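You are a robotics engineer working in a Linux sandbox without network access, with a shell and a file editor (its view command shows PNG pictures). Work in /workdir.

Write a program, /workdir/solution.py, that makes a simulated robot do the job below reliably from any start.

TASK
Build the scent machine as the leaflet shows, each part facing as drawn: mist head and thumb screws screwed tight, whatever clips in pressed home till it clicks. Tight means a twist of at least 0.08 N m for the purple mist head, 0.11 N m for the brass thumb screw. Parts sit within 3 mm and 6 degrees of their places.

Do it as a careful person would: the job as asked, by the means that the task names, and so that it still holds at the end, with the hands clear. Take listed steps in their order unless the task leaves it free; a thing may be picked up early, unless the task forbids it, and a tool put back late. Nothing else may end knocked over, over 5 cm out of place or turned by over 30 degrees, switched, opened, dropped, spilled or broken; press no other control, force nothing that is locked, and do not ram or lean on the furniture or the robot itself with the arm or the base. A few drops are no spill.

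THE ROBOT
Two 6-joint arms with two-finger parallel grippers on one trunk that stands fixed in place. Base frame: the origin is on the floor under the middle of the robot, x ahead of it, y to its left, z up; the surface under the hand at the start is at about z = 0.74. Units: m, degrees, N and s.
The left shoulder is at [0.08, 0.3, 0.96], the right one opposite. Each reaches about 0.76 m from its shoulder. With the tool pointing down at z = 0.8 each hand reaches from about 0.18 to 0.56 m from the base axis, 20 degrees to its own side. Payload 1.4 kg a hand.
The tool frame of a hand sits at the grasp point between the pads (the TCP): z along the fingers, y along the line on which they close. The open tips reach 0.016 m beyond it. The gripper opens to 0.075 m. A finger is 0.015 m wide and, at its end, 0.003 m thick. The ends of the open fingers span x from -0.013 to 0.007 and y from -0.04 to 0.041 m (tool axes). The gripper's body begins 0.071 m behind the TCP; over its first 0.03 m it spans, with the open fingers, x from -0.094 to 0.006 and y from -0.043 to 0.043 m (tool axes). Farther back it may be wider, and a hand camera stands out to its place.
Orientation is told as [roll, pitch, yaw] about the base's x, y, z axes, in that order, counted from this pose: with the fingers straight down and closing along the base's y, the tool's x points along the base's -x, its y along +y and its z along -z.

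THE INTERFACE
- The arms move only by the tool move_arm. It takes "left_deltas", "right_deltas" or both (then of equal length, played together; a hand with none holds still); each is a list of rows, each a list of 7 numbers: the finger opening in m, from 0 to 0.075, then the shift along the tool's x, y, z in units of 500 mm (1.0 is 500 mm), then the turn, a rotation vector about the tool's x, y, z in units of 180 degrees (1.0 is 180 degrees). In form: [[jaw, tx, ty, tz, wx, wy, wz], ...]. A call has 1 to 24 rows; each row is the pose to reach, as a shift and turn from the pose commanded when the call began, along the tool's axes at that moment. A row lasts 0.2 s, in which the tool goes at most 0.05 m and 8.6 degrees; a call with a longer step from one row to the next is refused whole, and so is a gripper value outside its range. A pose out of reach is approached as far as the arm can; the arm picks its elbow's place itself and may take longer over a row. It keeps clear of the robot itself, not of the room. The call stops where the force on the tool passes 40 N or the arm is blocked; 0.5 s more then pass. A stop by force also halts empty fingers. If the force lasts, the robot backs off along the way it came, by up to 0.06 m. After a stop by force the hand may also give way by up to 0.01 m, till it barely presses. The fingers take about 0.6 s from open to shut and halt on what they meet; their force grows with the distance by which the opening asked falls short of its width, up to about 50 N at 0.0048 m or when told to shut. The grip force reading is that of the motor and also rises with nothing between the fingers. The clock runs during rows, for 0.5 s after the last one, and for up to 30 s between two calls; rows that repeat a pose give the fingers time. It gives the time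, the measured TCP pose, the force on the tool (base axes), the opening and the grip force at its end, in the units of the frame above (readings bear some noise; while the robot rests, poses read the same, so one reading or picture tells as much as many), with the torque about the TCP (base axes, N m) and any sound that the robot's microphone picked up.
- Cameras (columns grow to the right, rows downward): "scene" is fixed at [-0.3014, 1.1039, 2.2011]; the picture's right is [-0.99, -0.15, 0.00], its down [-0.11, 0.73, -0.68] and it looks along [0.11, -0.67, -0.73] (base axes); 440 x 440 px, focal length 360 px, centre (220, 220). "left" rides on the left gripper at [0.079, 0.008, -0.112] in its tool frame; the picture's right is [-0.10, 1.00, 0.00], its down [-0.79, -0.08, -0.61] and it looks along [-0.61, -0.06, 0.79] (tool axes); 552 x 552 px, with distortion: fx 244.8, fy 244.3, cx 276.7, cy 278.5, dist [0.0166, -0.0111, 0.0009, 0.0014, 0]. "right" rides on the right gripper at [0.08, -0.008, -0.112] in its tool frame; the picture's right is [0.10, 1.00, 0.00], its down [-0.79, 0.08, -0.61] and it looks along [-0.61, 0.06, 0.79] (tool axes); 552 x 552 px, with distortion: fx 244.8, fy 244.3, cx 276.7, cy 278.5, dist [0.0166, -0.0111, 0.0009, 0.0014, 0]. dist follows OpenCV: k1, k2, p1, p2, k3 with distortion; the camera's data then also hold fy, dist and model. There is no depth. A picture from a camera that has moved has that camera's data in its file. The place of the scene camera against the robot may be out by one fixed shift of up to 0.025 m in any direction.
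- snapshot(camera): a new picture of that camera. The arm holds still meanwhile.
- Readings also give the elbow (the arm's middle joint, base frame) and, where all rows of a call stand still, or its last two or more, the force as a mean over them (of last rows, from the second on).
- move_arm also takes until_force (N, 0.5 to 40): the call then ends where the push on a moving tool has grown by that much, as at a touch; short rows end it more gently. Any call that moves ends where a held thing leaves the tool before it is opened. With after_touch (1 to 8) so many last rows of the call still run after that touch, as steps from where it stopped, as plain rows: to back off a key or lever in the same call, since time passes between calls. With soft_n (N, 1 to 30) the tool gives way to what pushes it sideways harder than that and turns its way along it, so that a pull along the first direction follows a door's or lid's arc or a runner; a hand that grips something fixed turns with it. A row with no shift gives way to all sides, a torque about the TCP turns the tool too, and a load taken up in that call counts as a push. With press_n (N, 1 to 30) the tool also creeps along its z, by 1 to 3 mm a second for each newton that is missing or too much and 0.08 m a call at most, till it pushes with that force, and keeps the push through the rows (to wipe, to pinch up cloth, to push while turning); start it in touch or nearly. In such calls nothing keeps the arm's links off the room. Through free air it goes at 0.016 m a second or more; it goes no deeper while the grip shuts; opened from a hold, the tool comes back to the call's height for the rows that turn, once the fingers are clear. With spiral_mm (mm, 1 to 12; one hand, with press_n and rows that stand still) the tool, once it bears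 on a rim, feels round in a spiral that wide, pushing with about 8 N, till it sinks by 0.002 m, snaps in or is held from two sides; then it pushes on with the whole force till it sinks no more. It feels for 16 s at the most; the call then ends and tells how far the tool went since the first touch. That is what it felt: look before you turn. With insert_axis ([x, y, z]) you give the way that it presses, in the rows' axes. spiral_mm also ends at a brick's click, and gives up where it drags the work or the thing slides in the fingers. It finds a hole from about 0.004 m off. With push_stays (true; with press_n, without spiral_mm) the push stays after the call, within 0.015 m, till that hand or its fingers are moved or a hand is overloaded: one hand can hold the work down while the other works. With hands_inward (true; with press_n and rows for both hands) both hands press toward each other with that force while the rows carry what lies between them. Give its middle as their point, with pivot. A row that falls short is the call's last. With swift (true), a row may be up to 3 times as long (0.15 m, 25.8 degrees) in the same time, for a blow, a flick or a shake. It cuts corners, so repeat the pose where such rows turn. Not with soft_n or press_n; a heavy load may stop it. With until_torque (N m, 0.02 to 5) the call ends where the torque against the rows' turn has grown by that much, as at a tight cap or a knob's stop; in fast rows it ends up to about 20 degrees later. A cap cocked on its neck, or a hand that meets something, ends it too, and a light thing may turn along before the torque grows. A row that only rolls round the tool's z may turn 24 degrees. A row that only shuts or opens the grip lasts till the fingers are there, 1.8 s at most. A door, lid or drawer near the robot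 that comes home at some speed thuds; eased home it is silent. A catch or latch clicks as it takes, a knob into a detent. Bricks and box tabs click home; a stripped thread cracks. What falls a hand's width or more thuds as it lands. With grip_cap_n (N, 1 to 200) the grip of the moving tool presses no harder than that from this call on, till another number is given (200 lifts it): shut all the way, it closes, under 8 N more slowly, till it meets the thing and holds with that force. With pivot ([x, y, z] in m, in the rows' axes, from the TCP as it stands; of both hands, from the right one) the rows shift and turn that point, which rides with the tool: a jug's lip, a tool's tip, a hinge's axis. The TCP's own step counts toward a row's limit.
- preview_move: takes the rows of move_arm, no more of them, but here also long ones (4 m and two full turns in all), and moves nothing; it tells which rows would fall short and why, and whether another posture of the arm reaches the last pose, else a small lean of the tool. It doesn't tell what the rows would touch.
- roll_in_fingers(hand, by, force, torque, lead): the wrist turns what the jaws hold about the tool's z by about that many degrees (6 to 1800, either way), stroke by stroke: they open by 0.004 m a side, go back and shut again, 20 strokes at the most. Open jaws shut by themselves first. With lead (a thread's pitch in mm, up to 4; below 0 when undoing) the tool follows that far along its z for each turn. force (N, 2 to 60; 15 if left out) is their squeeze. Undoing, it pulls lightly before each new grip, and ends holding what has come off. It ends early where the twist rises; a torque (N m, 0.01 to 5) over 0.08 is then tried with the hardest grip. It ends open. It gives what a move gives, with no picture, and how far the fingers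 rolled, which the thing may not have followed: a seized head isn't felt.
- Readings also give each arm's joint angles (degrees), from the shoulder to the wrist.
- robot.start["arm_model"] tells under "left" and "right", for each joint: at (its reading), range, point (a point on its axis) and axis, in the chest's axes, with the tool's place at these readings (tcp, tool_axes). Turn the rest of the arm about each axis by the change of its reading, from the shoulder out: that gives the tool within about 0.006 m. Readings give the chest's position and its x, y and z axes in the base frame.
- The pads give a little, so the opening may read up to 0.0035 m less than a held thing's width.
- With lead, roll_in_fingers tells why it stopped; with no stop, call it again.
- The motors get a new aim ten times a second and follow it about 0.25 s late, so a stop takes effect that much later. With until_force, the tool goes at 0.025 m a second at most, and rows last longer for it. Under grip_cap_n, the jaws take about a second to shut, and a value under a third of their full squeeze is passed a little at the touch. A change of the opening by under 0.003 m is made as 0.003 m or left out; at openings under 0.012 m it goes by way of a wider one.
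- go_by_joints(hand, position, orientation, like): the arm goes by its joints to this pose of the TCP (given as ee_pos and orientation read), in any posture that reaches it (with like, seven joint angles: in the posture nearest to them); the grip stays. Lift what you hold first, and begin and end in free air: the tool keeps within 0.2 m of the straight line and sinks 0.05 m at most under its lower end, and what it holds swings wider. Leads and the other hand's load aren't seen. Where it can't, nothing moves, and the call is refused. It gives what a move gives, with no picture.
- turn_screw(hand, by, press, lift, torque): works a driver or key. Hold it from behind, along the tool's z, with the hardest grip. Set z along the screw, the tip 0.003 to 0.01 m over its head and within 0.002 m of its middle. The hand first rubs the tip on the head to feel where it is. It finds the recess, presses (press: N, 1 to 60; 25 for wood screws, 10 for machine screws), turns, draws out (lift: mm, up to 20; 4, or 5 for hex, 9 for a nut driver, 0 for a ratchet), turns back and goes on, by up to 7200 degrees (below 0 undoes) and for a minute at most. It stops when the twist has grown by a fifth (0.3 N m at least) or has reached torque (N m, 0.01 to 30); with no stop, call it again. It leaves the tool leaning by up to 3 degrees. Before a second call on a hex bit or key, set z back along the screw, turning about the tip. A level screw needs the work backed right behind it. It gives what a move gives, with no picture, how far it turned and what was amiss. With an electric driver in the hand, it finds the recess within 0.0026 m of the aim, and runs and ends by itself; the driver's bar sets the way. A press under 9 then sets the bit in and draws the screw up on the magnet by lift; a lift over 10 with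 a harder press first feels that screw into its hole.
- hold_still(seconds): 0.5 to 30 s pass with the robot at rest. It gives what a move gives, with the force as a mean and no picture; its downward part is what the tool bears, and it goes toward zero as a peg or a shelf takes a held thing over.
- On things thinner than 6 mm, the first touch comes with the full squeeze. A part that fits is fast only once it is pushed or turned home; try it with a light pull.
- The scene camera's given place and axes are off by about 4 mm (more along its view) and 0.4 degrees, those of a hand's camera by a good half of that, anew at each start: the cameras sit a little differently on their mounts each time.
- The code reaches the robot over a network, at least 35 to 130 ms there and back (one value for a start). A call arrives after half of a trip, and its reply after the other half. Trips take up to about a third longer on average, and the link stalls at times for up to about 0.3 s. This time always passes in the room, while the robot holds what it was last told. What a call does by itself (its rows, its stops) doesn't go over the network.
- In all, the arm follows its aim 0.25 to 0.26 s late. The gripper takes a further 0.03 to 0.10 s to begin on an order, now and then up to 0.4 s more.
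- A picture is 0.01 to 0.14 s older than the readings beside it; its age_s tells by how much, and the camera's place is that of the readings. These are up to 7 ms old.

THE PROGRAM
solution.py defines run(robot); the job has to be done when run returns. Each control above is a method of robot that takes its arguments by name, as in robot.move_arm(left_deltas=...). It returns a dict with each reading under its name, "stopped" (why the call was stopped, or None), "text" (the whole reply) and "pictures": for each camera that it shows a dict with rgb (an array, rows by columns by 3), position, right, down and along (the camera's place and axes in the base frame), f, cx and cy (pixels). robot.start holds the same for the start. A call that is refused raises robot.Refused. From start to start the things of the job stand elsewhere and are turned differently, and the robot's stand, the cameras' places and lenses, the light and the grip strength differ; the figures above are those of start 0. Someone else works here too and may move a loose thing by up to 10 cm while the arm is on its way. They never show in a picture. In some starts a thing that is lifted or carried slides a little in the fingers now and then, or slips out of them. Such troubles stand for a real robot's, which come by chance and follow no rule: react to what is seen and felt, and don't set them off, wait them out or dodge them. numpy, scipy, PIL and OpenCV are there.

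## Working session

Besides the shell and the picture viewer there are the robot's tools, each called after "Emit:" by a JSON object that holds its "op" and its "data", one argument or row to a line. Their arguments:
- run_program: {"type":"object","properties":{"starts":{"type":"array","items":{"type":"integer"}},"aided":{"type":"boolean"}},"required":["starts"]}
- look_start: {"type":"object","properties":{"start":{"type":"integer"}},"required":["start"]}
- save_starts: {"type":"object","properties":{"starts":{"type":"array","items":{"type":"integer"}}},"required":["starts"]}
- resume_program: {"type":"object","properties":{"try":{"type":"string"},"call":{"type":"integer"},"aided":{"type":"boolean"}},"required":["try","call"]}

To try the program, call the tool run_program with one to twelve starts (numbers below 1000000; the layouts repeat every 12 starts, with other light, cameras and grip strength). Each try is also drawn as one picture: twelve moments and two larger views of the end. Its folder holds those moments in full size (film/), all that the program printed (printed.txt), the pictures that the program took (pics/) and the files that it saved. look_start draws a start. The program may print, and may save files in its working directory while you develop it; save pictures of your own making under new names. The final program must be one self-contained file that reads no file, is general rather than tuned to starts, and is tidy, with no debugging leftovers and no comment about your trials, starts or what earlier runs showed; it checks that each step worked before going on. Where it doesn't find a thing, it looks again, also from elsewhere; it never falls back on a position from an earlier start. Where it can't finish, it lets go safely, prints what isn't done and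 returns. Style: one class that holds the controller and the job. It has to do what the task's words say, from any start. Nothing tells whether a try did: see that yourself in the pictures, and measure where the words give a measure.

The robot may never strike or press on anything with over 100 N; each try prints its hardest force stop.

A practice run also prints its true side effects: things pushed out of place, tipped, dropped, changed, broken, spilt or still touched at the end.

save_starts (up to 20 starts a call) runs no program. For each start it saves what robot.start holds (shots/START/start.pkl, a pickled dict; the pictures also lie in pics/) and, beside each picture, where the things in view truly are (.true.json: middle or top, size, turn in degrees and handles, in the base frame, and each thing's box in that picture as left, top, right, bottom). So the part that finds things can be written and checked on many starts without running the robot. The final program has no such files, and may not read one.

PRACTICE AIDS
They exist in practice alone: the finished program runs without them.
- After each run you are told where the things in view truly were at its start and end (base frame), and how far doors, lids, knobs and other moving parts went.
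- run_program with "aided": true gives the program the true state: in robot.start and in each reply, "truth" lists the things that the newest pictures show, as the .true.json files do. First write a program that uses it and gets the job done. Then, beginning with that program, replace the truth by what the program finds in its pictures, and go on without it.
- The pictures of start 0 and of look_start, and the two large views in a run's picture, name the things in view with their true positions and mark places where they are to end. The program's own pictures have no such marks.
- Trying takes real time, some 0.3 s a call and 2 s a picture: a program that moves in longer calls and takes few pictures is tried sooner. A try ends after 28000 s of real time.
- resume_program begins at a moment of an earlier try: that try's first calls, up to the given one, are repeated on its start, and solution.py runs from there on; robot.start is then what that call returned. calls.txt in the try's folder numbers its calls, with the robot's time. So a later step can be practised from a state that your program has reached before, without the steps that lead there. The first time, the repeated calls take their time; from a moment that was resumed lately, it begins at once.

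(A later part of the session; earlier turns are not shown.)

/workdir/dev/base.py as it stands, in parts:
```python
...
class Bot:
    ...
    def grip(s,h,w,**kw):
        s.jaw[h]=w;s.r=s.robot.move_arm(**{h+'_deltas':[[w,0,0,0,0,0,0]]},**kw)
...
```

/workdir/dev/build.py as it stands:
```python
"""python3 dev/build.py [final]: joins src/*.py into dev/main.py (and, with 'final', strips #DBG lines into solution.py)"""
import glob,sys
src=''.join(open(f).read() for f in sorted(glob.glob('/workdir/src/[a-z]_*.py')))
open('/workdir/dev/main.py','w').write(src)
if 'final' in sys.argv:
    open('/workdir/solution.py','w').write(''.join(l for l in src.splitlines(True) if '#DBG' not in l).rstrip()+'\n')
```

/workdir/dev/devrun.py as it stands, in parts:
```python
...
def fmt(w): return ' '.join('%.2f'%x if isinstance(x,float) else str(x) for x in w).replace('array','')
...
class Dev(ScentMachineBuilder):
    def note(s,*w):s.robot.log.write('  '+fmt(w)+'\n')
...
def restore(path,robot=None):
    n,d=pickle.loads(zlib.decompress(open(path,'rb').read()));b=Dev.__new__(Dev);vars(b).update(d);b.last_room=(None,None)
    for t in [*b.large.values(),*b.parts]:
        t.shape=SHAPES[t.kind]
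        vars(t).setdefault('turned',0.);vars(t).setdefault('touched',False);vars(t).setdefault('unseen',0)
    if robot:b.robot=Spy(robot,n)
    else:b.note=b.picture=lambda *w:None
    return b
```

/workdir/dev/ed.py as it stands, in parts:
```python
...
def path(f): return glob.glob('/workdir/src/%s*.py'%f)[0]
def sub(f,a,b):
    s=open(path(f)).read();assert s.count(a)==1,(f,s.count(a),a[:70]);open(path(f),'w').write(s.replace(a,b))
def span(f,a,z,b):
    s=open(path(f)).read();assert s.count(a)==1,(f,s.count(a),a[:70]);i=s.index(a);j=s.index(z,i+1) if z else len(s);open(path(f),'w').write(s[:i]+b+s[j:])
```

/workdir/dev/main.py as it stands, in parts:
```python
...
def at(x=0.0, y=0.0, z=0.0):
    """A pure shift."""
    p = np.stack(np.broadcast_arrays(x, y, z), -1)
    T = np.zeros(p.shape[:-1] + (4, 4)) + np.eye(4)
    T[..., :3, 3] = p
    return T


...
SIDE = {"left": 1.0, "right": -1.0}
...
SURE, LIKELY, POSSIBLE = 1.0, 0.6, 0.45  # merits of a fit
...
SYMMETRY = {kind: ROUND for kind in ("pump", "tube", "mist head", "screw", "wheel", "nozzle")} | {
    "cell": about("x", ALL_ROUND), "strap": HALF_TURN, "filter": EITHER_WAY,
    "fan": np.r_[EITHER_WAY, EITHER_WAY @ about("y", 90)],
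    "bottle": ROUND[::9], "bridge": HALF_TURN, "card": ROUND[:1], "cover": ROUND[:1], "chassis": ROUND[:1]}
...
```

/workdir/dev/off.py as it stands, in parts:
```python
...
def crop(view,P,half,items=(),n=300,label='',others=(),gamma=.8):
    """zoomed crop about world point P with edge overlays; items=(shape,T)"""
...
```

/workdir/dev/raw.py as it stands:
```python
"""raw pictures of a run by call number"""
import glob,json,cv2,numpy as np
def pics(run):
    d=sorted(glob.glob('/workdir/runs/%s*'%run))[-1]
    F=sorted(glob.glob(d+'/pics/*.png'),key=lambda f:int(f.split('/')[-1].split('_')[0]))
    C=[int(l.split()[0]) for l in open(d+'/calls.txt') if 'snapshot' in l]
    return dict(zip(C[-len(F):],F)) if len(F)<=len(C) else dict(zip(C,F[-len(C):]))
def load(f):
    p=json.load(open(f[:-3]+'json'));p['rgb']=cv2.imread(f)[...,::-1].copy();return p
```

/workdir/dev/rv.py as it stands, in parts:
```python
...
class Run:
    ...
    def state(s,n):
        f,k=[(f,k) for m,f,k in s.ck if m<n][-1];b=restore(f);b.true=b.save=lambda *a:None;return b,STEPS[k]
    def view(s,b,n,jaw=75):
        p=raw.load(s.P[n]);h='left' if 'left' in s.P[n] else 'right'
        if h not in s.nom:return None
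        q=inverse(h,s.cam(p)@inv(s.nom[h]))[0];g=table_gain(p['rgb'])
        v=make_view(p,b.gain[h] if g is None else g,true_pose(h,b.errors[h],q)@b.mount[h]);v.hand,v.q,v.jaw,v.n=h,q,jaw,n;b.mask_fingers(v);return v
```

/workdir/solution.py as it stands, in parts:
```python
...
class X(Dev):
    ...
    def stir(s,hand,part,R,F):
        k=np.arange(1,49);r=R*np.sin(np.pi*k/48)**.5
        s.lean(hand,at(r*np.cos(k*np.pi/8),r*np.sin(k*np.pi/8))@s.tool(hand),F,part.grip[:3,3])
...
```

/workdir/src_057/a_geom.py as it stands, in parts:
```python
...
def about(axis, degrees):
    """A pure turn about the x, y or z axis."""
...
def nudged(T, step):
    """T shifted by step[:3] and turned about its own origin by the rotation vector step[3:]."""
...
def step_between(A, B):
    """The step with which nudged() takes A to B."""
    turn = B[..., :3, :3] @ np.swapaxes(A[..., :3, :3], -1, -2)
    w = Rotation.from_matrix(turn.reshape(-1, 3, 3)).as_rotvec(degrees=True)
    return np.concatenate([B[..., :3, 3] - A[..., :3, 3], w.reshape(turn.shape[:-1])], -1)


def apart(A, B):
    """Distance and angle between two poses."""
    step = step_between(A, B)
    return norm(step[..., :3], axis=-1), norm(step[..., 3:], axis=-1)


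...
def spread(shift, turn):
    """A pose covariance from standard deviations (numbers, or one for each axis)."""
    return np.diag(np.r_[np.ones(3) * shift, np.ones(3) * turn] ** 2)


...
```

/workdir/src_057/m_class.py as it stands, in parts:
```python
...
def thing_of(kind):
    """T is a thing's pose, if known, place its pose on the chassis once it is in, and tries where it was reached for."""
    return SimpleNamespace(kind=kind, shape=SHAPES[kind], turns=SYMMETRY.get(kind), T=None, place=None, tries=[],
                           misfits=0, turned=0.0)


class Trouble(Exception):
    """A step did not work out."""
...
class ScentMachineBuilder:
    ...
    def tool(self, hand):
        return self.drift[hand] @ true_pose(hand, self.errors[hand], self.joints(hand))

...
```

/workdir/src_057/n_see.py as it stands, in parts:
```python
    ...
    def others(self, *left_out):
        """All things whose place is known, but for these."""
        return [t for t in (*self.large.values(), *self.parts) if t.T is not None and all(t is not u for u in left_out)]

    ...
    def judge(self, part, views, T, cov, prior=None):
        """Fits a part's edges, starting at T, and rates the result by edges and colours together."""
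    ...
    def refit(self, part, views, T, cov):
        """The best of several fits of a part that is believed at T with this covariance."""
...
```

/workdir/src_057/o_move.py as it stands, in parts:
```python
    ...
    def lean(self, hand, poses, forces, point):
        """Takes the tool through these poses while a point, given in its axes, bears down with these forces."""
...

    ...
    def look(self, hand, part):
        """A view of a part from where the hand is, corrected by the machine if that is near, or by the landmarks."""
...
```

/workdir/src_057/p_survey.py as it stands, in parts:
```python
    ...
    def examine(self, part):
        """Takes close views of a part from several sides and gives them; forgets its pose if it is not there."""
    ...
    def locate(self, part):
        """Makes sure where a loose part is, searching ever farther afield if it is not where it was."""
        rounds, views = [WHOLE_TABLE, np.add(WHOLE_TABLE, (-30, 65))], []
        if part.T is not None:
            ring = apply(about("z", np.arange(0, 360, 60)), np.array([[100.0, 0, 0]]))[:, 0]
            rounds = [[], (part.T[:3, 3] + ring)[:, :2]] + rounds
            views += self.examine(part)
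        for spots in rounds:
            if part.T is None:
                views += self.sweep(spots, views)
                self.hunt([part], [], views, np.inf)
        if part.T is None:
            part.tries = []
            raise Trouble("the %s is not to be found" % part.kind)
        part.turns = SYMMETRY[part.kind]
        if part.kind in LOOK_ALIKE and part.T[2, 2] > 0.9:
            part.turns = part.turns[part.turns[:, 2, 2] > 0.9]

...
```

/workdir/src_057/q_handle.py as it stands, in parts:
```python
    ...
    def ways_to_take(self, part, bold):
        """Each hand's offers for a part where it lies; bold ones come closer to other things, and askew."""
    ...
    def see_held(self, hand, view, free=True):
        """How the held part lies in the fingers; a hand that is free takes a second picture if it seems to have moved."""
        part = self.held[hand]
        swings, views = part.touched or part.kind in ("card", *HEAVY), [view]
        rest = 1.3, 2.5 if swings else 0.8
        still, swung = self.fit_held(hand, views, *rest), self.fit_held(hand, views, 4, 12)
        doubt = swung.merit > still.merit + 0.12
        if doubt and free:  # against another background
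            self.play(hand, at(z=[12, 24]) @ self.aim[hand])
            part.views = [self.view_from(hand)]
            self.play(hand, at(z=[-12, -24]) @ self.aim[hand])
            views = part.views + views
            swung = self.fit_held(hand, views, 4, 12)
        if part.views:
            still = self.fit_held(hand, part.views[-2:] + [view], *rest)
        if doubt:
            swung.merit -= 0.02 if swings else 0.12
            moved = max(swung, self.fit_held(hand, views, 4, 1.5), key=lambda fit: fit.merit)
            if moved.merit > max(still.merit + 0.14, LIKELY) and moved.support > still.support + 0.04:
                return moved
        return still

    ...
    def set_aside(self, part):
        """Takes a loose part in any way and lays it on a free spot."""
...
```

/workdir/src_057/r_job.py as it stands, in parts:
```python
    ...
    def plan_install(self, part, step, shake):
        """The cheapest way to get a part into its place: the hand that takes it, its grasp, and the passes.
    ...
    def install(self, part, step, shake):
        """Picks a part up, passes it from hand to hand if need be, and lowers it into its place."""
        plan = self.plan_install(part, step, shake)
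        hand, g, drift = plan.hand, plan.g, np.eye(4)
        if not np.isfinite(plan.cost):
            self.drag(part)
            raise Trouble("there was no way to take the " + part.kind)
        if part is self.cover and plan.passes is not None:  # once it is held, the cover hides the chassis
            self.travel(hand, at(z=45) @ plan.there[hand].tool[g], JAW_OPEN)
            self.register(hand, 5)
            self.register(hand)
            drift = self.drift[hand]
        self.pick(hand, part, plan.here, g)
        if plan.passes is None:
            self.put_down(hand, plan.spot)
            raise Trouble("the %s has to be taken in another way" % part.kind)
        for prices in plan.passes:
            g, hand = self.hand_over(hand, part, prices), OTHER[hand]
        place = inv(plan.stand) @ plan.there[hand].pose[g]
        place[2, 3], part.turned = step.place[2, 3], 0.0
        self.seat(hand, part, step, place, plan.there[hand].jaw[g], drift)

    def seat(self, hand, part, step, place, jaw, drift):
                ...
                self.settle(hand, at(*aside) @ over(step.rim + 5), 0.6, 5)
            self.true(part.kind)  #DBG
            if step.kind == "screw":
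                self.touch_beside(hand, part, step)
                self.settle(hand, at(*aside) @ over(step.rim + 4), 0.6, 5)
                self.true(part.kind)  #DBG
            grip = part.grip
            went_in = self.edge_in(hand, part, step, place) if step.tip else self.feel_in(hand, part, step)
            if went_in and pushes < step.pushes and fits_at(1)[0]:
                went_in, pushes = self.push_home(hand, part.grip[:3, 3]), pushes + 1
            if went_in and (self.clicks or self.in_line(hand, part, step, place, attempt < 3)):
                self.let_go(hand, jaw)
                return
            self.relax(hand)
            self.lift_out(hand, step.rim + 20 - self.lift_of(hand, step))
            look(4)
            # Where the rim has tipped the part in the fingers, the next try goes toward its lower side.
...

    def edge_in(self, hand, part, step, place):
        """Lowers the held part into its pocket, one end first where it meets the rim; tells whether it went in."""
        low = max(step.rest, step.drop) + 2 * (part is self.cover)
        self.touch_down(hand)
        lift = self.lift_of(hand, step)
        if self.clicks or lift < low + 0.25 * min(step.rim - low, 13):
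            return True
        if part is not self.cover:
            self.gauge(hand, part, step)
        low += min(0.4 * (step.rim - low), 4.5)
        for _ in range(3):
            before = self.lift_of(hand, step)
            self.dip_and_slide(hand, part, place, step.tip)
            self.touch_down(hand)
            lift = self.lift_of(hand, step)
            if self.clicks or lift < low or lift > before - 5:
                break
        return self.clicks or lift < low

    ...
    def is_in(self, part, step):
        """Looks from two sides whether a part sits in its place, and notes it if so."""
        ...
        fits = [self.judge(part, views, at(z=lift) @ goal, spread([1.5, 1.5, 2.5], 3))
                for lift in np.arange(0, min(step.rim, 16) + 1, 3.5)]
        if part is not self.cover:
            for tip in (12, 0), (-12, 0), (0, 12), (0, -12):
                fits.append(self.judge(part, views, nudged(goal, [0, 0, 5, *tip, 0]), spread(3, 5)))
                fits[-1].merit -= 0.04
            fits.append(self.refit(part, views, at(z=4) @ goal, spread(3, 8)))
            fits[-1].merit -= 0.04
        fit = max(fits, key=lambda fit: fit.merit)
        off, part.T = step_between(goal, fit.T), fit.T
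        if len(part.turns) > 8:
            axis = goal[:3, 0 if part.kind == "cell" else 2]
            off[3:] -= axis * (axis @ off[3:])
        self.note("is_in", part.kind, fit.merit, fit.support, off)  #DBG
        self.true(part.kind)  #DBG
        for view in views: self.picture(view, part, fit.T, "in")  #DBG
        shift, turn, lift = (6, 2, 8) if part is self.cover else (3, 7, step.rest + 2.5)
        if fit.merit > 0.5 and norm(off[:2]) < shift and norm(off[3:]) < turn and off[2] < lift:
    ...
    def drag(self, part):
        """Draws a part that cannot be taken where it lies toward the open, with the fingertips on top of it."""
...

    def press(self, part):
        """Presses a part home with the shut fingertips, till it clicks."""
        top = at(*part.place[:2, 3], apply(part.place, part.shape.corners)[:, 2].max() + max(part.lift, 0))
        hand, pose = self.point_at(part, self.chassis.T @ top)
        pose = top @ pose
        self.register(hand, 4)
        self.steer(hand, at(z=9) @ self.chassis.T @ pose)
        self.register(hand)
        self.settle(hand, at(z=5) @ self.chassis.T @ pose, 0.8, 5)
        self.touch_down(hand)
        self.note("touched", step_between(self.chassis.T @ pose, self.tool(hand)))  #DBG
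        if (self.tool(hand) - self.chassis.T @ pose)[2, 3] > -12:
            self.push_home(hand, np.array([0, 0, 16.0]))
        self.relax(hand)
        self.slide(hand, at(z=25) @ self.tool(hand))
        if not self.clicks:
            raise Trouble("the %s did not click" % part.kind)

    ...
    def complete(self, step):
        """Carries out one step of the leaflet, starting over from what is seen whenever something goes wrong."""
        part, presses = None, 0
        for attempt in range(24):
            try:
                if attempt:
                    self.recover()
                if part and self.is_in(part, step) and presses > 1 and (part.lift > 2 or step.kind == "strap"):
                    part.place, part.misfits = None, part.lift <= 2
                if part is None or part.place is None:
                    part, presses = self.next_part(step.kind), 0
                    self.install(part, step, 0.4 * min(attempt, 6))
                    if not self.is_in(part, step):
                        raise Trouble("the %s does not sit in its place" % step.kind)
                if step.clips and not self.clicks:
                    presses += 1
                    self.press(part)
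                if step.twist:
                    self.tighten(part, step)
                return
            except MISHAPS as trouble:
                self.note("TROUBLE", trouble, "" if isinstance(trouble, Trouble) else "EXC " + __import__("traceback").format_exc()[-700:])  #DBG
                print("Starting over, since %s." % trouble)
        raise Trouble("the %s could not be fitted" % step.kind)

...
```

```bash
cd /workdir; python3 - <<'E'
import glob,re
for f in sorted(glob.glob('runs/05[137]_*/log.txt')):
    L=open(f).read().split('\n');cur=[];lo=[]
    for l in L:
        l=l.strip()
        if l.startswith('held fan'):cur.append(' '.join(l.split()[2:6]))
        elif l.startswith('HELD fan'):
            if 'slid' in l:print(f[5:17],cur,re.sub(r'\s+',' ',l[9:]))
            else:lo.append(float(l.split()[2]))
            cur=[]
    print(f[5:17],'still merits',lo)
E
```

```text
051_start75/ still merits []
051_start77/ still merits [1.08, 1.15, 1.07, 1.03, 0.82, 1.01, 1.04, 0.83, 1.01, 1.05]
051_start79/ still merits [1.24, 1.01, 0.95, 1.02, 1.12, 1.12, 1.1]
051_start81/ still merits []
051_start82/ still merits [1.15, 1.04, 0.96, 0.82]
051_start83/ still merits [1.15, 1.33, 1.26, 1.1, 0.92, 0.95]
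051_start84/ still merits [1.3, 1.08, 0.75, 0.76]
051_start85/ ['1.30 0.80 0.79 0.58', '4 12 1.00 0.74', '4 12 0.87 0.59', '1.30 0.80 0.73 0.45', '4 1.50 0.90 0.59'] slid 0.90 [ 0.96 -1.27 0.77 1.33 -1.3 -0.98]
051_start85/ still merits [1.03, 0.69, 0.59, 0.81, 0.81, 0.79]
051_start86/ still merits [1.09, 1.05, 1.03, 1.0, 1.15, 1.15, 1.05]
053_start87/ ['1.30 0.80 0.71 0.50', '4 12 1.00 0.70', '4 12 0.91 0.69', '1.30 0.80 0.72 0.51', '4 1.50 0.91 0.61'] slid 0.91 [ 0.64 -0.57 4.38 1.11 0.15 1.95]
053_start87/ ['1.30 2.50 0.51 0.39', '4 12 0.69 0.55', '4 12 0.90 0.67', '1.30 2.50 0.73 0.55', '4 1.50 0.84 0.64'] slid 0.88 [-0.75 -0.29 1.3 -1.86 12.89 2.21]
053_start87/ still merits [0.91, 1.03, 1.02, 0.94, 0.76, 0.92, 0.86, 0.86, 0.89, 0.93, 0.91, 0.92, 0.93, 0.82, 0.96, 1.02, 0.92]
053_start88/ still merits [0.74, 1.18, 0.65, 0.65]
053_start89/ still merits [0.96, 1.07, 0.95, 0.74]
053_start90/ still merits [1.29, 1.12, 1.17, 1.11]
053_start91/ ['1.30 0.80 0.89 0.67', '4 12 1.17 0.88', '4 12 1.32 0.94', '1.30 0.80 0.98 0.72', '4 1.50 1.32 0.94'] slid 1.32 [-3.07 0.17 -1.13 -0.58 0.62 -0.17]
053_start91/ ['1.30 0.80 0.87 0.64', '4 12 1.00 0.72', '4 12 1.15 0.80', '1.30 0.80 0.94 0.67', '4 1.50 1.14 0.79'] slid 1.14 [ 1.49 -0.03 1.77 0.13 -0.41 -0.21]
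053_start91/ still merits [1.06, 1.01]
053_start92/ still merits [1.35, 1.11, 1.04, 0.98]
053_start93/ still merits []
053_start94/ still merits [1.07, 1.11, 0.99, 0.97]
053_start95/ still merits [1.42, 1.37, 1.44, 1.25, 1.16, 1.09]
057_start100 ['1.30 0.80 0.96 0.63', '4 12 1.28 0.86', '4 12 1.27 0.86', '1.30 0.80 1.09 0.72', '4 1.50 1.30 0.88'] slid 1.30 [ 2.25 1. 0.72 0.62 -1.44 -0.09]
057_start100 still merits [1.09, 1.17, 0.8, 0.75, 0.75]
057_start101 still merits [1.09, 1.16, 1.13, 1.08]
057_start102 still merits [1.16, 1.07, 1.03, 1.08, 1.03, 1.02, 1.05]
057_start103 still merits [1.18, 0.94, 0.89, 0.92]
057_start105 still merits [1.01, 0.85, 0.71, 0.81]
057_start96/ ['1.30 0.80 0.67 0.59', '4 12 0.86 0.70', '4 12 0.96 0.74', '1.30 0.80 0.64 0.53', '4 1.50 0.75 0.55'] slid 0.84 [ 4.34 -1.47 1.86 0.93 7.67 -0.43]
057_start96/ ['1.30 2.50 0.63 0.58', '4 12 0.93 0.74', '4 12 0.74 0.52', '1.30 2.50 0.56 0.49', '4 1.50 0.77 0.54'] slid 0.77 [ 5.31 -0.7 2.6 0.89 0.07 -1.07]
057_start96/ ['1.30 2.50 0.65 0.51', '4 12 0.88 0.64', '4 12 0.75 0.52', '1.30 2.50 0.56 0.35', '4 1.50 0.76 0.53'] slid 0.76 [ 2.56 -0.87 -0.3 0.56 0.77 -0.41]
057_start96/ ['1.30 2.50 0.52 0.41', '4 12 0.77 0.52', '4 12 0.50 0.30', '1.30 2.50 0.37 0.24', '4 1.50 0.62 0.41'] slid 0.62 [ 5.13 -1.96 0.51 1.94 4.87 -1.74]
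057_start96/ still merits [1.29, 0.87, 0.73, 0.75, 0.58, 0.57]
057_start97/ still merits [0.99, 1.19, 1.0, 0.93]
057_start98/ still merits [1.15, 1.02, 1.05, 1.05]
057_start99/ ['1.30 0.80 0.86 0.51', '4 12 1.30 0.85', '4 12 1.32 0.87', '1.30 0.80 0.84 0.50', '4 1.50 1.31 0.87'] slid 1.31 [-0.18 -0.06 4.21 -0.45 0.14 -0.15]
057_start99/ still merits [1.13, 1.2, 1.13, 1.11, 1.02]
```

```bash
cd /workdir; grep -n "^SURE\|SURE, \|LIKELY =" src/*.py | head -3; python3 dev/lg.py 057_start103 825 1100 'settled|anchor|register|vote|spot|rose|  held|by machine|snap|anew|raised|before|HELD' | cut -c1-170 | head -50
```

```text
src/d_search.py:23:SURE, LIKELY, POSSIBLE = 1.0, 0.6, 0.45  # merits of a fit
825 is_in bottle 1.04 0.63 [-0.2 1.18 -1.07 2.47 0.53 0.04]
825 TRUE(ch) bottle [67.4 24.8 27. ] yaw -90 tilt 0.0
825 DONE 8 bottle
825 CHECKPOINT s9 call 825 clock 1386 real 1223 cpu 210
825 STEP 9 pump
829 examine pump 0.85 0.59 [-0.64 -0.35 0.48 -0.57 -0.27 -2.29]
829 plan pump 3.4 right [] 27 [-8.2 0. 15.4] tilts 41.3 40.0 z 29.0 [inf, inf, 3.4, 20.9]
#835 t1402 r {n2, grip_cap_n: 45} F[4.0, -0.5, -0.4] w25.6 g43
#838 t1406 r {n24} F[0.1, 0.2, 0.6] w0.0 g41 row 8 (right hand): the held thing left the tool
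838 behind (0.0, 0.0) [ 3.8 60.9 48.4 32.8 102.4 13.6] [0. 0. 0. 0. 0. 0.]
838 TROUBLE the right hand did not get through its move (row 8 (right hand): the held thing left the tool; the commanded pose is now the measured one)
847 examine pump 0.32 0.23 [ 0.14 -1.02 0.77 -2.63 -0.22 -1.09]
847 plan pump inf bold left [] 27 [1.5 0. 6. ] tilts 88.8 180.0 z 29.0 [inf, inf, inf, inf]
#848 t1425 r {n2, grip_cap_n: 15} F[2.9, -0.7, 0.0] w0.0 g0
859 TROUBLE there was no way to take the pump
867 examine pump 0.20 0.19 [-0.85 -1.48 0.79 -1.81 0.64 -0.75]
871 examine pump 0.87 0.65 [-6.97 -0.15 -0.84 -1.29 1.43 -8.56]
871 plan pump inf bold left [] 27 [1.5 0. 6. ] tilts 87.9 180.0 z 29.0 [inf, inf, inf, inf]
#872 t1470 r {n2, grip_cap_n: 15} F[-1.5, -0.3, -0.5] w0.0 g1
880 TROUBLE there was no way to take the pump
888 examine pump 0.25 0.23 [-1.5 -0.6 1.63 -2.29 -2.56 1.26]
892 examine pump 0.57 0.39 [-0.47 -0.79 -0.72 0.54 1.96 0.98]
906 examine pump 0.82 0.62 [-0.19 0.7 0.05 -1.77 -2.33 -1.46]
906 plan pump inf bold left [] 27 [1.5 0. 6. ] tilts 87.9 180.0 z 29.0 [inf, inf, inf, inf]
#907 t1536 r {n2, grip_cap_n: 15} F[2.1, -0.7, 1.2] w0.0 g0
915 TROUBLE there was no way to take the pump
923 examine pump 0.29 0.26 [-5.66 4.62 -1.83 0.55 -0.76 2.75]
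927 examine pump 0.60 0.43 [-6.78 0.05 1.81 0.16 -0.22 -0.87]
941 examine pump 0.59 0.40 [ 0.21 -0.52 -1.02 -1.7 0.29 -5.3 ]
965 tray fittings tray (0.7346402859635546, 656.7573797787682, ([-3.3 , -2.62, -1.42, -0.72, 0.46, 0.0]))
967 tray fittings tray (0.6246869561892958, 868.7764272713896, ([-2.63, -2.44, -2.1 , -0.82, 0.82, -0.2]))
973 tray fittings tray (0.5857290610796116, 608.617004064893, ([-3.31, -5.83, -2.22, -0.49, 1.1 , 0.3]))
1011 examine pump 0.67 0.47 [ 0.1 -1.04 -1.09 -2.9 2.23 -5.87]
1011 plan pump 9.7 bold right 1 50 [-1.5 13. -0. ] tilts 46.5 90.0 z 29.0 [inf, inf, inf, 24.7, 9.8]
1013 TROUBLE the pump is not where it was
1021 examine pump 0.48 0.32 [ 1.79 -0.55 -0.38 -0.4 0.27 2.31]
1025 examine pump 0.63 0.44 [ 0.95 -1.49 -0.62 -3.13 2.76 -6.68]
1039 examine pump 0.18 0.13 [-2.51 -0.09 -0.26 5.5 0.31 -9.77]
1043 examine pump 0.99 0.71 [ 1.56 -0.19 -0.91 -1.51 -0.6 -1.67]
1043 plan pump inf bold left [] 27 [1.5 0. 6. ] tilts 87.0 180.0 z 29.0 [inf, inf, inf, inf]
#1044 t1870 r {n2, grip_cap_n: 15} F[-0.3, -0.3, 0.1] w0.0 g0
1052 TROUBLE there was no way to take the pump
1060 examine pump 0.14 0.14 [-1.04 -2.21 -1.44 1.19 -0.17 0.85]
1064 examine pump 0.81 0.63 [-1.49 -0.46 0.81 -2.03 -2.4 -0.26]
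1064 plan pump inf bold left [] 27 [1.5 0. 6. ] tilts 87.3 180.0 z 29.0 [inf, inf, inf, inf]
#1065 t1908 r {n2, grip_cap_n: 15} F[0.9, 0.7, 0.2] w0.0 g0
1076 TROUBLE there was no way to take the pump
1084 examine pump 0.21 0.18 [-1.61 -0.21 -1.87 -0.74 -0.55 6.25]
1088 examine pump 0.82 0.66 [-4.08 0.55 -1.16 0.68 1.01 -3.9 ]
```

```bash
cd /workdir; python3 dev/build.py; grep -n "drag\|^#85[0-9] \|^#87[2-9] " runs/057_start103/log.txt | cut -c1-130 | head -24; cat > /tmp/t103.py <<'E'
import sys;sys.path.insert(0,'/workdir/dev')
from devrun import *
b=restore('/workdir/runs/057_start103/ck_s9.pkl')
b.reading.setdefault('pictures',{})
P={p.kind:p for p in b.parts}
for t in b.others():
    if norm(t.T[:2,3]-[707,-306])<200:print(t.kind,t.T[:3,3].round(),t.T[:3,2].round(1),np.degrees(np.arctan2(t.T[1,0],t.T[0,0])).round())
pump=P['pump'];mh=P['mist head'].T;tb=P['tube'].T
for yaw in range(0,180,20):
    pump.T=at(707,-306,19.5)@about('z',yaw)@about('y',90);r=[]
    for m,t in ((mh,tb),(None,tb),(None,None)):
        P['mist head'].T,P['tube'].T=m,t
        r.append(float(b.ways_to_take(pump,True)['right'].cost.min().round(1)))
    print(yaw,r,flush=True)
E
python3 /tmp/t103.py
```

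```text
1790:#851 t1431 move_arm r {'right_deltas': 10} F[-1.2, 0.2, 1.2] w0.0 g0 
1791:#852 t1432 move_arm r {'right_deltas': 1} F[1.3, -0.2, 1.5] w0.0 g0 
1792:#853 t1433 move_arm r {'right_deltas': 2} F[1.8, -0.2, 2.4] w0.0 g0 
1793:#854 t1434 move_arm r {'right_deltas': 1} F[3.8, -0.1, 1.9] w0.0 g0 
1795:#855 t1435 move_arm r {'right_deltas': 2} F[-0.2, 0.6, 3.1] w0.0 g0 
1796:#856 t1436 move_arm r {'right_deltas': 2} F[5.2, -0.7, 2.1] w0.0 g0 
1797:#857 t1440 move_arm r {'right_deltas': 16} F[-7.4, -1.9, 1.7] w0.0 g0 
1798:#858 t1440 go_by_joints r {} F[6.7, 1.5, -2.2] w0.0 g0 
1799:#859 t1442 move_arm r {'right_deltas': 4} F[3.4, 0.4, -1.9] w0.0 g0 
1871:#872 t1470 move_arm r {'right_deltas': 2, 'grip_cap_n': 15} F[-1.5, -0.3, -0.5] w0.0 g1 
1872:#873 t1472 move_arm r {'right_deltas': 6} F[-0.2, 0.1, 0.5] w0.0 g0 
1875:#875 t1474 move_arm r {'right_deltas': 9} F[-3.6, 0.0, 0.4] w0.0 g1 
1877:#876 t1475 move_arm r {'right_deltas': 2} F[-2.0, 0.1, 1.0] w0.0 g0 
1878:#877 t1476 move_arm r {'right_deltas': 2} F[3.7, -0.5, 2.2] w0.0 g0 
1879:#878 t1480 move_arm r {'right_deltas': 16} F[0.4, -0.1, 0.2] w0.0 g1 
1880:#879 t1481 go_by_joints r {} F[-0.3, 0.1, -0.6] w0.0 g1 
fittings tray [ 583. -337.    0.] [0. 0. 1.] -88.0
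pump [ 695. -395.   29.] [0.1 0.  1. ] 145.0
bridge [ 558. -286.   14.] [-0.  0.  1.] -145.0
mist head [ 639. -290.   21.] [-0.9 -0.3 -0. ] -72.0
screw [ 706. -173.   11.] [-0. -0.  1.] 61.0
0 [inf, inf, inf]
20 [inf, 8.4, 8.4]
40 [inf, 4.7, 4.7]
60 [inf, 4.7, 4.7]
80 [14.4, 4.4, 4.4]
100 [inf, 2.3, 2.3]
120 [inf, 2.9, 2.9]
140 [inf, 6.1, 6.1]
160 [inf, 9.1, 9.1]
```

```bash
cd /workdir; python3 dev/lg.py 057_start103 896 925 'settled|anchor|register|vote|spot|rose|  held|by machine|snap|anew|raised|before|HELD' >/dev/null; python3 - <<'E'
import cv2,glob,numpy as np,re
r='057_start103'
L=sorted(glob.glob('runs/%s/pics/*.png'%r),key=lambda f:int(f.split('/')[-1].split('_')[0]))
L=[f for f in L if not f.split('/')[-1].startswith('000')]
S=[int(x) for x in re.findall(r'snap #(\d+)',open('runs/%s/log.txt'%r).read())]
out=[]
for n in (904,906,909,921):
    if n in S: out.append(cv2.imread(L[S.index(n)])[::-1,::-1][150:552,60:492])
    else: print(n,[s for s in S if abs(s-n)<5])
cv2.imwrite('pics/m.png',np.hstack(out))
E
```

```text
(no output)
```

View /workdir/pics/m.png

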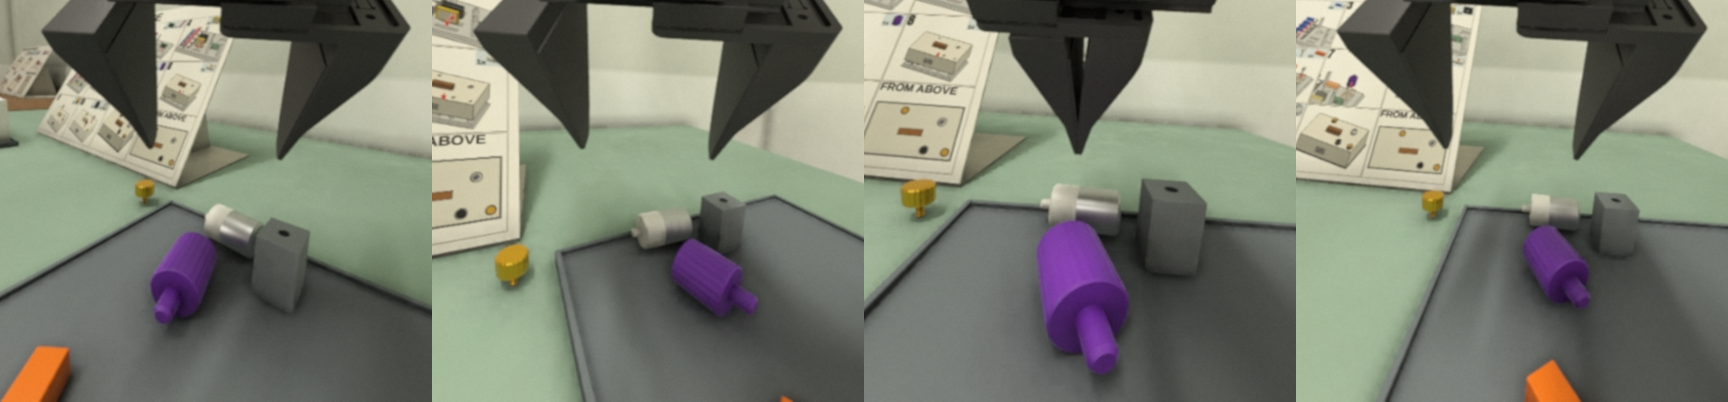

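```bash
cd /workdir/dev; cat > /tmp/e1.py <<'E'
from ed import *
sub('r','''            self.drag(part)
            raise Trouble("there was no way''','''            self.make_room(part)
            raise Trouble("there was no way''')
sub('r','''    def press(self, part):''','''    def make_room(self, part):
        """Sets aside a loose part that hems this one in, or else draws this one toward the open."""
        for other in self.others(part, *self.large.values()):
            if other.place is None and apart(other.T, part.T)[0] < other.shape.radius + part.shape.radius + 40:
                T, other.T = other.T, None
                helps = any(np.isfinite(ways.cost).any() for ways in self.ways_to_take(part, True).values())
                other.T = T
                self.note("neighbour", other.kind, helps)  #DBG
                if self.rng.random() < (0.85 if helps else 0.2):
                    return self.set_aside(other)
        return self.drag(part)

    def press(self, part):''')
sub('r','''            if went_in and pushes < step.pushes''','''            if went_in and step.kind == "mist head":
                self.stir(hand, part)
            if went_in and pushes < step.pushes''')
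sub('r','''    def edge_in(self''','''    def stir(self, hand, part):
        """Moves the held part round as it bears down, so that it does not stay perched on the rim of a neck."""
        angles = np.radians(np.arange(1, 49) * 22.5)
        radii = 7 * np.sqrt(np.abs(np.sin(angles / 6)))
        self.lean(hand, at(radii * np.cos(angles), radii * np.sin(angles)) @ self.tool(hand), 5, part.grip[:3, 3])

    def edge_in(self''')
span('r','''        if part is not self.cover:
            for tip in (12, 0)''','''        fit = max(fits, key=lambda fit: fit.merit)
        off, part.T''','''        if part is not self.cover:
            tipped = [nudged(goal, [0, 0, 5, *tip, 0]) for tip in ((12, 0), (-12, 0), (0, 12), (0, -12))]
            tipped += list(at(z=7) @ goal @ about("y", [-30, 30, 45])) if part.kind in ("fan", "filter") else []
            askew = [self.judge(part, views, T, spread(3, 5)) for T in tipped]
            for fit in *askew, self.refit(part, views, at(z=4) @ goal, spread(3, 8)):
                fit.merit -= 0.04
                fits.append(fit)
''')
sub('q','''            if moved.merit > max(still.merit + 0.14, LIKELY) and''','''            least = SURE + 0.1 if part.kind == "fan" else LIKELY  # black on black, its slot passes for a part of it
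            if moved.merit > max(still.merit + 0.14, least) and''')
sub('p','''        if part.T is None:
            part.tries = []
            raise Trouble("the %s is not to be found" % part.kind)
        part.turns = SYMMETRY[part.kind]''','''        if part.T is None:
            part.tries, part.misses = [], part.misses + 1
            raise Trouble("the %s is not to be found" % part.kind)
        part.turns, part.misses = SYMMETRY[part.kind], 0''')
sub('m','''misfits=0, turned=0.0)''','''misses=0, misfits=0, turned=0.0)''')
sub('r','''                print("Starting over, since %s." % trouble)
        raise Trouble("the %s could not''','''                if any(other.misses > 4 for other in self.parts):
                    raise
                print("Starting over, since %s." % trouble)
        raise Trouble("the %s could not''')
E
PYTHONPATH=. python3 /tmp/e1.py; sed -i "s/vars(t).setdefault('turned',0.);/vars(t).setdefault('turned',0.);vars(t).setdefault('misses',0);/" devrun.py; cd ..; python3 dev/build.py; grep -n "tipped = \[" -B4 -A10 src/r_job.py; cat dev/ed.py; for r in 053 057; do python3 dev/st.py $r | cut -c1-330; done
```

```text
285-        goal = self.chassis.T @ place
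286-        fits = [self.judge(part, views, at(z=lift) @ goal, spread([1.5, 1.5, 2.5], 3))
287-                for lift in np.arange(0, min(step.rim, 16) + 1, 3.5)]
288-        if part is not self.cover:
289:            tipped = [nudged(goal, [0, 0, 5, *tip, 0]) for tip in ((12, 0), (-12, 0), (0, 12), (0, -12))]
290-            tipped += list(at(z=7) @ goal @ about("y", [-30, 30, 45])) if part.kind in ("fan", "filter") else []
291-            askew = [self.judge(part, views, T, spread(3, 5)) for T in tipped]
292-            for fit in *askew, self.refit(part, views, at(z=4) @ goal, spread(3, 8)):
293-                fit.merit -= 0.04
294-                fits.append(fit)
295-        fit = max(fits, key=lambda fit: fit.merit)
296-        off, part.T = step_between(goal, fit.T), fit.T
297-        if len(part.turns) > 8:
298-            axis = goal[:3, 0 if part.kind == "cell" else 2]
299-            off[3:] -= axis * (axis @ off[3:])
"""sub(file, old, new): exact unique replacement in src/; span(file, start, end, new): replaces from start up to (not including) end"""
import glob
def path(f): return glob.glob('/workdir/src/%s*.py'%f)[0]
def sub(f,a,b):
    s=open(path(f)).read();assert s.count(a)==1,(f,s.count(a),a[:70]);open(path(f),'w').write(s.replace(a,b))
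def span(f,a,z,b):
    s=open(path(f)).read();assert s.count(a)==1,(f,s.count(a),a[:70]);i=s.index(a);j=s.index(z,i+1) if z else len(s);open(path(f),'w').write(s[:i]+b+s[j:])
== 053_start87 done ['0'] ['17']
 s2 #242  TROUBLE the cell is not where it was
 s7 #736  TROUBLE the fan does not sit in its place
 s15 #1490  TROUBLE the screw does not go in
 s17 #1800  CHECKPOINT end call 1800 clock 2967 real 2303 cpu 222
== 053_start88 done ['0'] ['17']
 s1 #261  TROUBLE the cell does not sit in its place
 s1 #280  TROUBLE the fingers shut to 31 mm on the cell
 s17 #1604  TROUBLE the nozzle has to be taken in another way
 s17 #1656  CHECKPOINT end call 1656 clock 2795 real 2247 cpu 272
== 053_start89 done ['0'] ['17']
 s14 #1173  TROUBLE the screw does not sit in its place
 s17 #1728  CHECKPOINT end call 1728 clock 2869 real 2339 cpu 254
== 053_start90 done ['0'] ['17']
 s0 #158  TROUBLE the cell is not where it was
 s17 #1404  CHECKPOINT end call 1404 clock 2271 real 1759 cpu 201
== 053_start91 done ['0'] ['17']
 s4 #496  TROUBLE the right hand did not get through its move (stopped in row 10 (right hand): the held thing left the tool; the commanded pose is now the measured one)
 s4 #513  TROUBLE the fingers shut to 0 mm on the card
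 s17 #1691  TROUBLE the nozzle is not where it was
 s17 #1732  CHECKPOINT end call 1732 clock 2796 real 2233 cpu 222
== 053_start92 done ['0'] ['17']
 s16 #1471  TROUBLE the wheel is not where it was
 s17 #1554  CHECKPOINT end call 1554 clock 2558 real 1896 cpu 192
== 053_start93 done ['0'] ['3']
 s #126  TROUBLE the right hand did not get through its move (stopped in row 6 (right hand): the held thing left the tool; the commanded pose is now the measured one)
 s4 #454  TROUBLE the fingers shut to 0 mm on the card
 s4 #462  TROUBLE the fingertips cannot get at the card
 s4 #470  TROUBLE the fingertips cannot get at the card
 s4 #482  TROUBLE the fingertips cannot get at the card
 s4 #490  TROUBLE the fingertips cannot get at the card
 s4 #498  TROUBLE the fingertips cannot get at the card
 s4 #506  TROUBLE the fingertips cannot get at the card
 s4 #514  TROUBLE the fingertips cannot get at the card
 s4 #522  TROUBLE the fingertips cannot get at the card
 s4 #530  TROUBLE the fingertips cannot get at the card
 s4 #538  TROUBLE the fingertips cannot get at the card
 s4 #546  TROUBLE the fingertips cannot get at the card
 s4 #554  TROUBLE the fingertips cannot get at the card
 s4 #562  TROUBLE the fingertips cannot get at the card
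 s4 #570  TROUBLE the fingertips cannot get at the card
 s4 #578  TROUBLE the fingertips cannot get at the card
 s4 #586  TROUBLE the fingertips cannot get at the card
 s4 #594  TROUBLE the fingertips cannot get at the card
 s4 #602  TROUBLE the fingertips cannot get at the card
 s4 #610  TROUBLE the fingertips cannot get at the card
 s4 #618  TROUBLE the fingertips cannot get at the card
 s4 #626  TROUBLE the fingertips cannot get at the card
 s4 #634  TROUBLE the fingertips cannot get at the card
 s4 #642  TROUBLE the fingertips cannot get at the card
 s4 #642  EXC Traceback (most recent call last):
 s4 #642  File "/workdir/dev/devrun.py", line 51, in go
 s4 #642  File "/workdir/dev/devrun.py", line 47, in complete
 s4 #642  File "/workdir/dev/main.py", line 2632, in complete
== 053_start94 done ['0'] ['17']
 s0 #194  TROUBLE the cell does not sit in its place
 s0 #216  TROUBLE the fingers shut to 0 mm on the cell
 s4 #529  TROUBLE the card is held the wrong way round
 s17 #1593  TROUBLE the nozzle has to be taken in another way
 s17 #1637  CHECKPOINT end call 1637 clock 2723 real 2065 cpu 241
== 053_start95 done ['0'] ['17']
 s1 #193  TROUBLE the left hand did not get through its move (stopped in row 10 (left hand): the held thing left the tool; the commanded pose is now the measured one)
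 s3 #348  TROUBLE the cell does not sit in its place
 s4 #421  TROUBLE the card is held the wrong way round
 s4 #448  TROUBLE the fingers shut to 0 mm on the card
 s7 #650  TROUBLE the fan is not where it was
 s8 #791  TROUBLE the bottle cannot be put in as it is held
 s14 #1309  TROUBLE the screw does not go in
 s14 #1474  TROUBLE the screw does not go in
 s16 #2005  TROUBLE the wheel does not go in
 s16 #2138  TROUBLE the wheel does not go in
 s17 #2244  CHECKPOINT end call 2244 clock 3651 real 2859 cpu 242
== 057_start100 done ['0'] ['17']
 s1 #254  TROUBLE the cell does not sit in its place
 s4 #478  TROUBLE the fingers shut to 60 mm on the card
 s4 #527  TROUBLE the card cannot be handed over as it is held
 s15 #1354  TROUBLE the screw is not in the fingers as it should be
 s17 #1661  TROUBLE the nozzle has to be taken in another way
 s17 #1704  CHECKPOINT end call 1704 clock 2776 real 2158 cpu 210
== 057_start101 done ['0'] ['17']
 s1 #230  TROUBLE the cell cannot be put in as it is held
 s17 #1519  CHECKPOINT end call 1519 clock 2423 real 1999 cpu 192
== 057_start102 done ['0'] ['17']
 s1 #280  TROUBLE the cell does not sit in its place
 s1 #301  TROUBLE the fingers shut to 0 mm on the cell
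 s1 #323  TROUBLE the fingers shut to 0 mm on the cell
 s11 #1005  TROUBLE the bridge does not go in
 s17 #1708  CHECKPOINT end call 1708 clock 2825 real 2187 cpu 220
== 057_start103 done ['0'] ['8']
 s0 #283  TROUBLE the cell cannot be put in as it is held
 s1 #431  TROUBLE the cell did not click
 s9 #838  TROUBLE the right hand did not get through its move (stopped in row 8 (right hand): the held thing left the tool; the commanded pose is now the measured one)
 s9 #859  TROUBLE there was no way to take the pump
 s9 #880  TROUBLE there was no way to take the pump
 s9 #915  TROUBLE there was no way to take the pump
 s9 #1013  TROUBLE the pump is not where it was
 s9 #1052  TROUBLE there was no way to take the pump
 s9 #1076  TROUBLE there was no way to take the pump
 s9 #1205  TROUBLE the pump is not to be found
 s9 #1291  TROUBLE there was no way to take the pump
 s9 #1312  TROUBLE there was no way to take the pump
 s9 #1336  TROUBLE there was no way to take the pump
 s9 #1477  TROUBLE the pump is not to be found
 s9 #1559  TROUBLE there was no way to take the pump
 s9 #1580  TROUBLE there was no way to take the pump
 s9 #1602  TROUBLE there was no way to take the pump
 s9 #1740  TROUBLE the pump is not to be found
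 s9 #1823  TROUBLE the fingers shut to 0 mm on the pump
 s9 #1840  TROUBLE there was no way to take the pump
 s9 #1863  TROUBLE there was no way to take the pump
 s9 #1890  TROUBLE there was no way to take the pump
 s9 #2032  TROUBLE the pump is not to be found
 s9 #2114  TROUBLE there was no way to take the pump
 s9 #2138  TROUBLE there was no way to take the pump
 s9 #2159  TROUBLE there was no way to take the pump
 s9 #2159  EXC Traceback (most recent call last):
 s9 #2159  File "/workdir/dev/devrun.py", line 51, in go
 s9 #2159  File "/workdir/dev/devrun.py", line 47, in complete
 s9 #2159  File "/workdir/dev/main.py", line 2645, in complete
== 057_start105 done ['0'] ['11']
 s4 #365  TROUBLE the card has to be taken in another way
 s4 #401  TROUBLE the card cannot be handed over as it is held
 s12 #886  TROUBLE the mist head does not sit in its place
 s12 #957  TROUBLE the mist head does not sit in its place
 s12 #1080  TROUBLE the mist head is not to be found
 s12 #1182  TROUBLE the mist head is not to be found
 s12 #1282  TROUBLE the mist head is not to be found
 s12 #1388  TROUBLE the mist head is not to be found
 s12 #1491  TROUBLE the mist head is not to be found
 s12 #1601  TROUBLE the mist head is not to be found
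 s12 #1706  TROUBLE the mist head is not to be found
 s12 #1815  TROUBLE the mist head is not to be found
 s12 #1924  TROUBLE the mist head is not to be found
 s12 #2024  TROUBLE the mist head is not to be found
 s12 #2127  TROUBLE the mist head is not to be found
 s12 #2233  TROUBLE the mist head is not to be found
 s12 #2344  TROUBLE the mist head is not to be found
 s12 #2448  TROUBLE the mist head is not to be found
 s12 #2550  TROUBLE the mist head is not to be found
 s12 #2654  TROUBLE the mist head is not to be found
 s12 #2762  TROUBLE the mist head is not to be found
 s12 #2862  TROUBLE the mist head is not to be found
 s12 #2964  TROUBLE the mist head is not to be found
 s12 #3067  TROUBLE the mist head is not to be found
 s12 #3167  TROUBLE the mist head is not to be found
 s12 #3277  TROUBLE the fingertips cannot get at the mist head
 s12 #3277  EXC Traceback (most recent call last):
 s12 #3277  File "/workdir/dev/devrun.py", line 51, in go
 s12 #3277  File "/workdir/dev/devrun.py", line 47, in complete
 s12 #3277  File "/workdir/dev/main.py", line 2645, in complete
== 057_start96 done ['0'] ['6']
 s7 #671  TROUBLE the fan does not sit in its place
 s7 #847  TROUBLE the fan is not to be found
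 s7 #976  TROUBLE the fan is not to be found
 s7 #1101  TROUBLE the fan is not to be found
 s7 #1238  TROUBLE the fan is not to be found
 s7 #1313  TROUBLE the fan is not where it was
 s7 #1506  TROUBLE the fan is not to be found
 s7 #1658  TROUBLE the fingers shut to 0 mm on the fan
 s7 #1783  TROUBLE there was no way to take the fan
 s7 #1963  TROUBLE the fan is not to be found
 s7 #2111  TROUBLE the fan is not to be found
 s7 #2257  TROUBLE the fan is not to be found
 s7 #2402  TROUBLE the fan is not to be found
 s7 #2551  TROUBLE the fan is not to be found
 s7 #2688  TROUBLE the fan is not to be found
 s7 #2757  TROUBLE the fan is not where it was
 s7 #2785  TROUBLE there was no way to take the fan
 s7 #2960  TROUBLE the fan is not to be found
 s7 #3091  TROUBLE the fan is not to be found
 s7 #3162  TROUBLE the fan is not where it was
 s7 #3176  TROUBLE the fingers shut to 0 mm on the fan
 s7 #3362  TROUBLE the fan is not where it was
 s7 #3556  TROUBLE the fingers shut to 0 mm on the fan
 s7 #3599  TROUBLE the fingers shut to 0 mm on the fan
 s7 #3599  EXC Traceback (most recent call last):
 s7 #3599  File "/workdir/dev/devrun.py", line 51, in go
 s7 #3599  File "/workdir/dev/devrun.py", line 47, in complete
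 s7 #3599  File "/workdir/dev/main.py", line 2645, in complete
== 057_start97 done ['0'] ['17']
 s #113  TROUBLE the cell is not where it was
 s17 #1422  TROUBLE the nozzle has to be taken in another way
 s17 #1466  CHECKPOINT end call 1466 clock 2366 real 1942 cpu 209
== 057_start98 done ['0'] ['17']
 s #114  TROUBLE the chassis is not where it was
 s5 #429  TROUBLE the left hand did not get through its move (stopped in row 7 (left hand): the held thing left the tool; the commanded pose is now the measured one)
 s17 #1565  CHECKPOINT end call 1565 clock 2593 real 1978 cpu 196
== 057_start99 done ['0'] ['17']
 s7 #553  TROUBLE the fingers shut to 43 mm on the fan
 s13 #944  TROUBLE the cover has slipped out
 s17 #1509  CHECKPOINT end call 1509 clock 2469 real 1957 cpu 186
```

```bash
cd /workdir; cat dev/rv.py; grep -n "snap #66[0-9]\|snap #67[0-9]\|is_in fan" runs/057_start96/log.txt | head
```

```text
"""rebuild views of a run offline"""
import sys,re,os;sys.path.insert(0,'/workdir/dev')
from devrun import *
import raw
class Run:
    def __init__(s,run):
        s.d='/workdir/runs/'+run;s.P=raw.pics(run);s.ck=[];s.nom={}
        for k in range(18):
            f=s.d+'/ck_s%d.pkl'%k
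            if os.path.exists(f):s.ck.append((pickle.loads(zlib.decompress(open(f,'rb').read()))[0],f,k))
        for v in restore(s.d+'/ck_stock.pkl').views:
            if v.hand not in s.nom:s.nom[v.hand]=inv(forward(v.hand,v.q))@s.cam(raw.load(s.P[v.n]))
    def cam(s,p):
        T=at(*(1000*np.array(p['position'])-[0,0,TABLE_HEIGHT]));T[:3,:3]=Rotation.from_matrix(np.array([p['right'],p['down'],p['along']]).T).as_matrix();return T
    def state(s,n):
        f,k=[(f,k) for m,f,k in s.ck if m<n][-1];b=restore(f);b.true=b.save=lambda *a:None;return b,STEPS[k]
    def view(s,b,n,jaw=75):
        p=raw.load(s.P[n]);h='left' if 'left' in s.P[n] else 'right'
        if h not in s.nom:return None
        q=inverse(h,s.cam(p)@inv(s.nom[h]))[0];g=table_gain(p['rgb'])
        v=make_view(p,b.gain[h] if g is None else g,true_pose(h,b.errors[h],q)@b.mount[h]);v.hand,v.q,v.jaw,v.n=h,q,jaw,n;b.mask_fingers(v);return v
1373:  snap #664 right
1382:  snap #669 right
1385:  snap #671 right
1387:  is_in fan 0.40 0.29 [ 0.36 -0.46  8.38 -3.62 -4.05 -0.19]
1395:  snap #677 right
1398:  snap #679 right
1400:  is_in fan 0.43 0.37 [ 0.03  1.26  4.56  0.92 -0.95  0.3 ]
```

```bash
cd /workdir; cat > /tmp/t96.py <<'E'
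import sys;sys.path.insert(0,'/workdir/dev')
from rv import *
import off
R=Run('057_start96');b,step=R.state(669)
b.note=lambda *w:print(fmt(w)) if w[0] in('is_in','examine','  anew','plan') else None
part=[p for p in b.parts if p.kind=='fan'][0]
S=[int(x) for x in re.findall(r'snap #(\d+)',open(R.d+'/log.txt').read())]
for ns in ((669,671),(677,679)):
    V=[R.view(b,n) for n in ns];it=iter(V)
    b.viewpoint=lambda *a:None;b.view_from=lambda h:next(it)
    part.T=b.chassis.T@step.place;part.turns=SYMMETRY['fan']
    b.drift={h:np.eye(4) for h in SIDE}
    print(b.is_in(part,step),step_between(step.place,inv(b.chassis.T)@part.T))
ns=[n for n in S if 679<n<690][:2];V=[R.view(b,n) for n in ns];it=iter(V)
def look_at(point,views,d,p):
    v=next(it);b.view_from=lambda h:v;return [b.look(v.hand,p)]
b.look_at=look_at;b.examine(part);print(part.T is not None and step_between(step.place,inv(b.chassis.T)@part.T))
cv2.imwrite('pics/m.png',np.hstack([off.crop(v,part.T[:3,3],45,[(part.shape,part.T)],300,'',b.others(part)) for v in V]))
part.turns=SYMMETRY['fan'];b.plan_install(part,step,0)
E
python3 /tmp/t96.py
```

```text
is_in fan 0.37 0.28 [ 0.34 -0.54  8.26 -3.67 -3.77 -0.32]
False [ 0.53  0.35  8.26  3.8  -3.64 -0.32]
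is_in fan 0.56 0.52 [  0.77  -5.71   5.87 -26.33  -1.38   0.09]
False [  5.71   0.82   5.87   1.62 -26.32   0.09]
examine fan 0.69 0.60 [ 0.04  0.57  0.25 -3.87  0.84 -1.55]
  anew (0.32, 0.15, ([ -2.73,  -7.67,   5.04,  11.39,  32.97, 136.24]))
  anew (0.33, 0.15, ([ -3.54,  -6.84,   4.93,  10.15,  33.95, 140.41]))
[  5.13   0.85   6.12   0.47 -30.21  -1.19]
plan fan 2.68  left [] 40 [-0.   -3.39 22.57] tilts 31.93 10.00 z 27.00 [2.7, 21.3, 2.7, 21.3]
```

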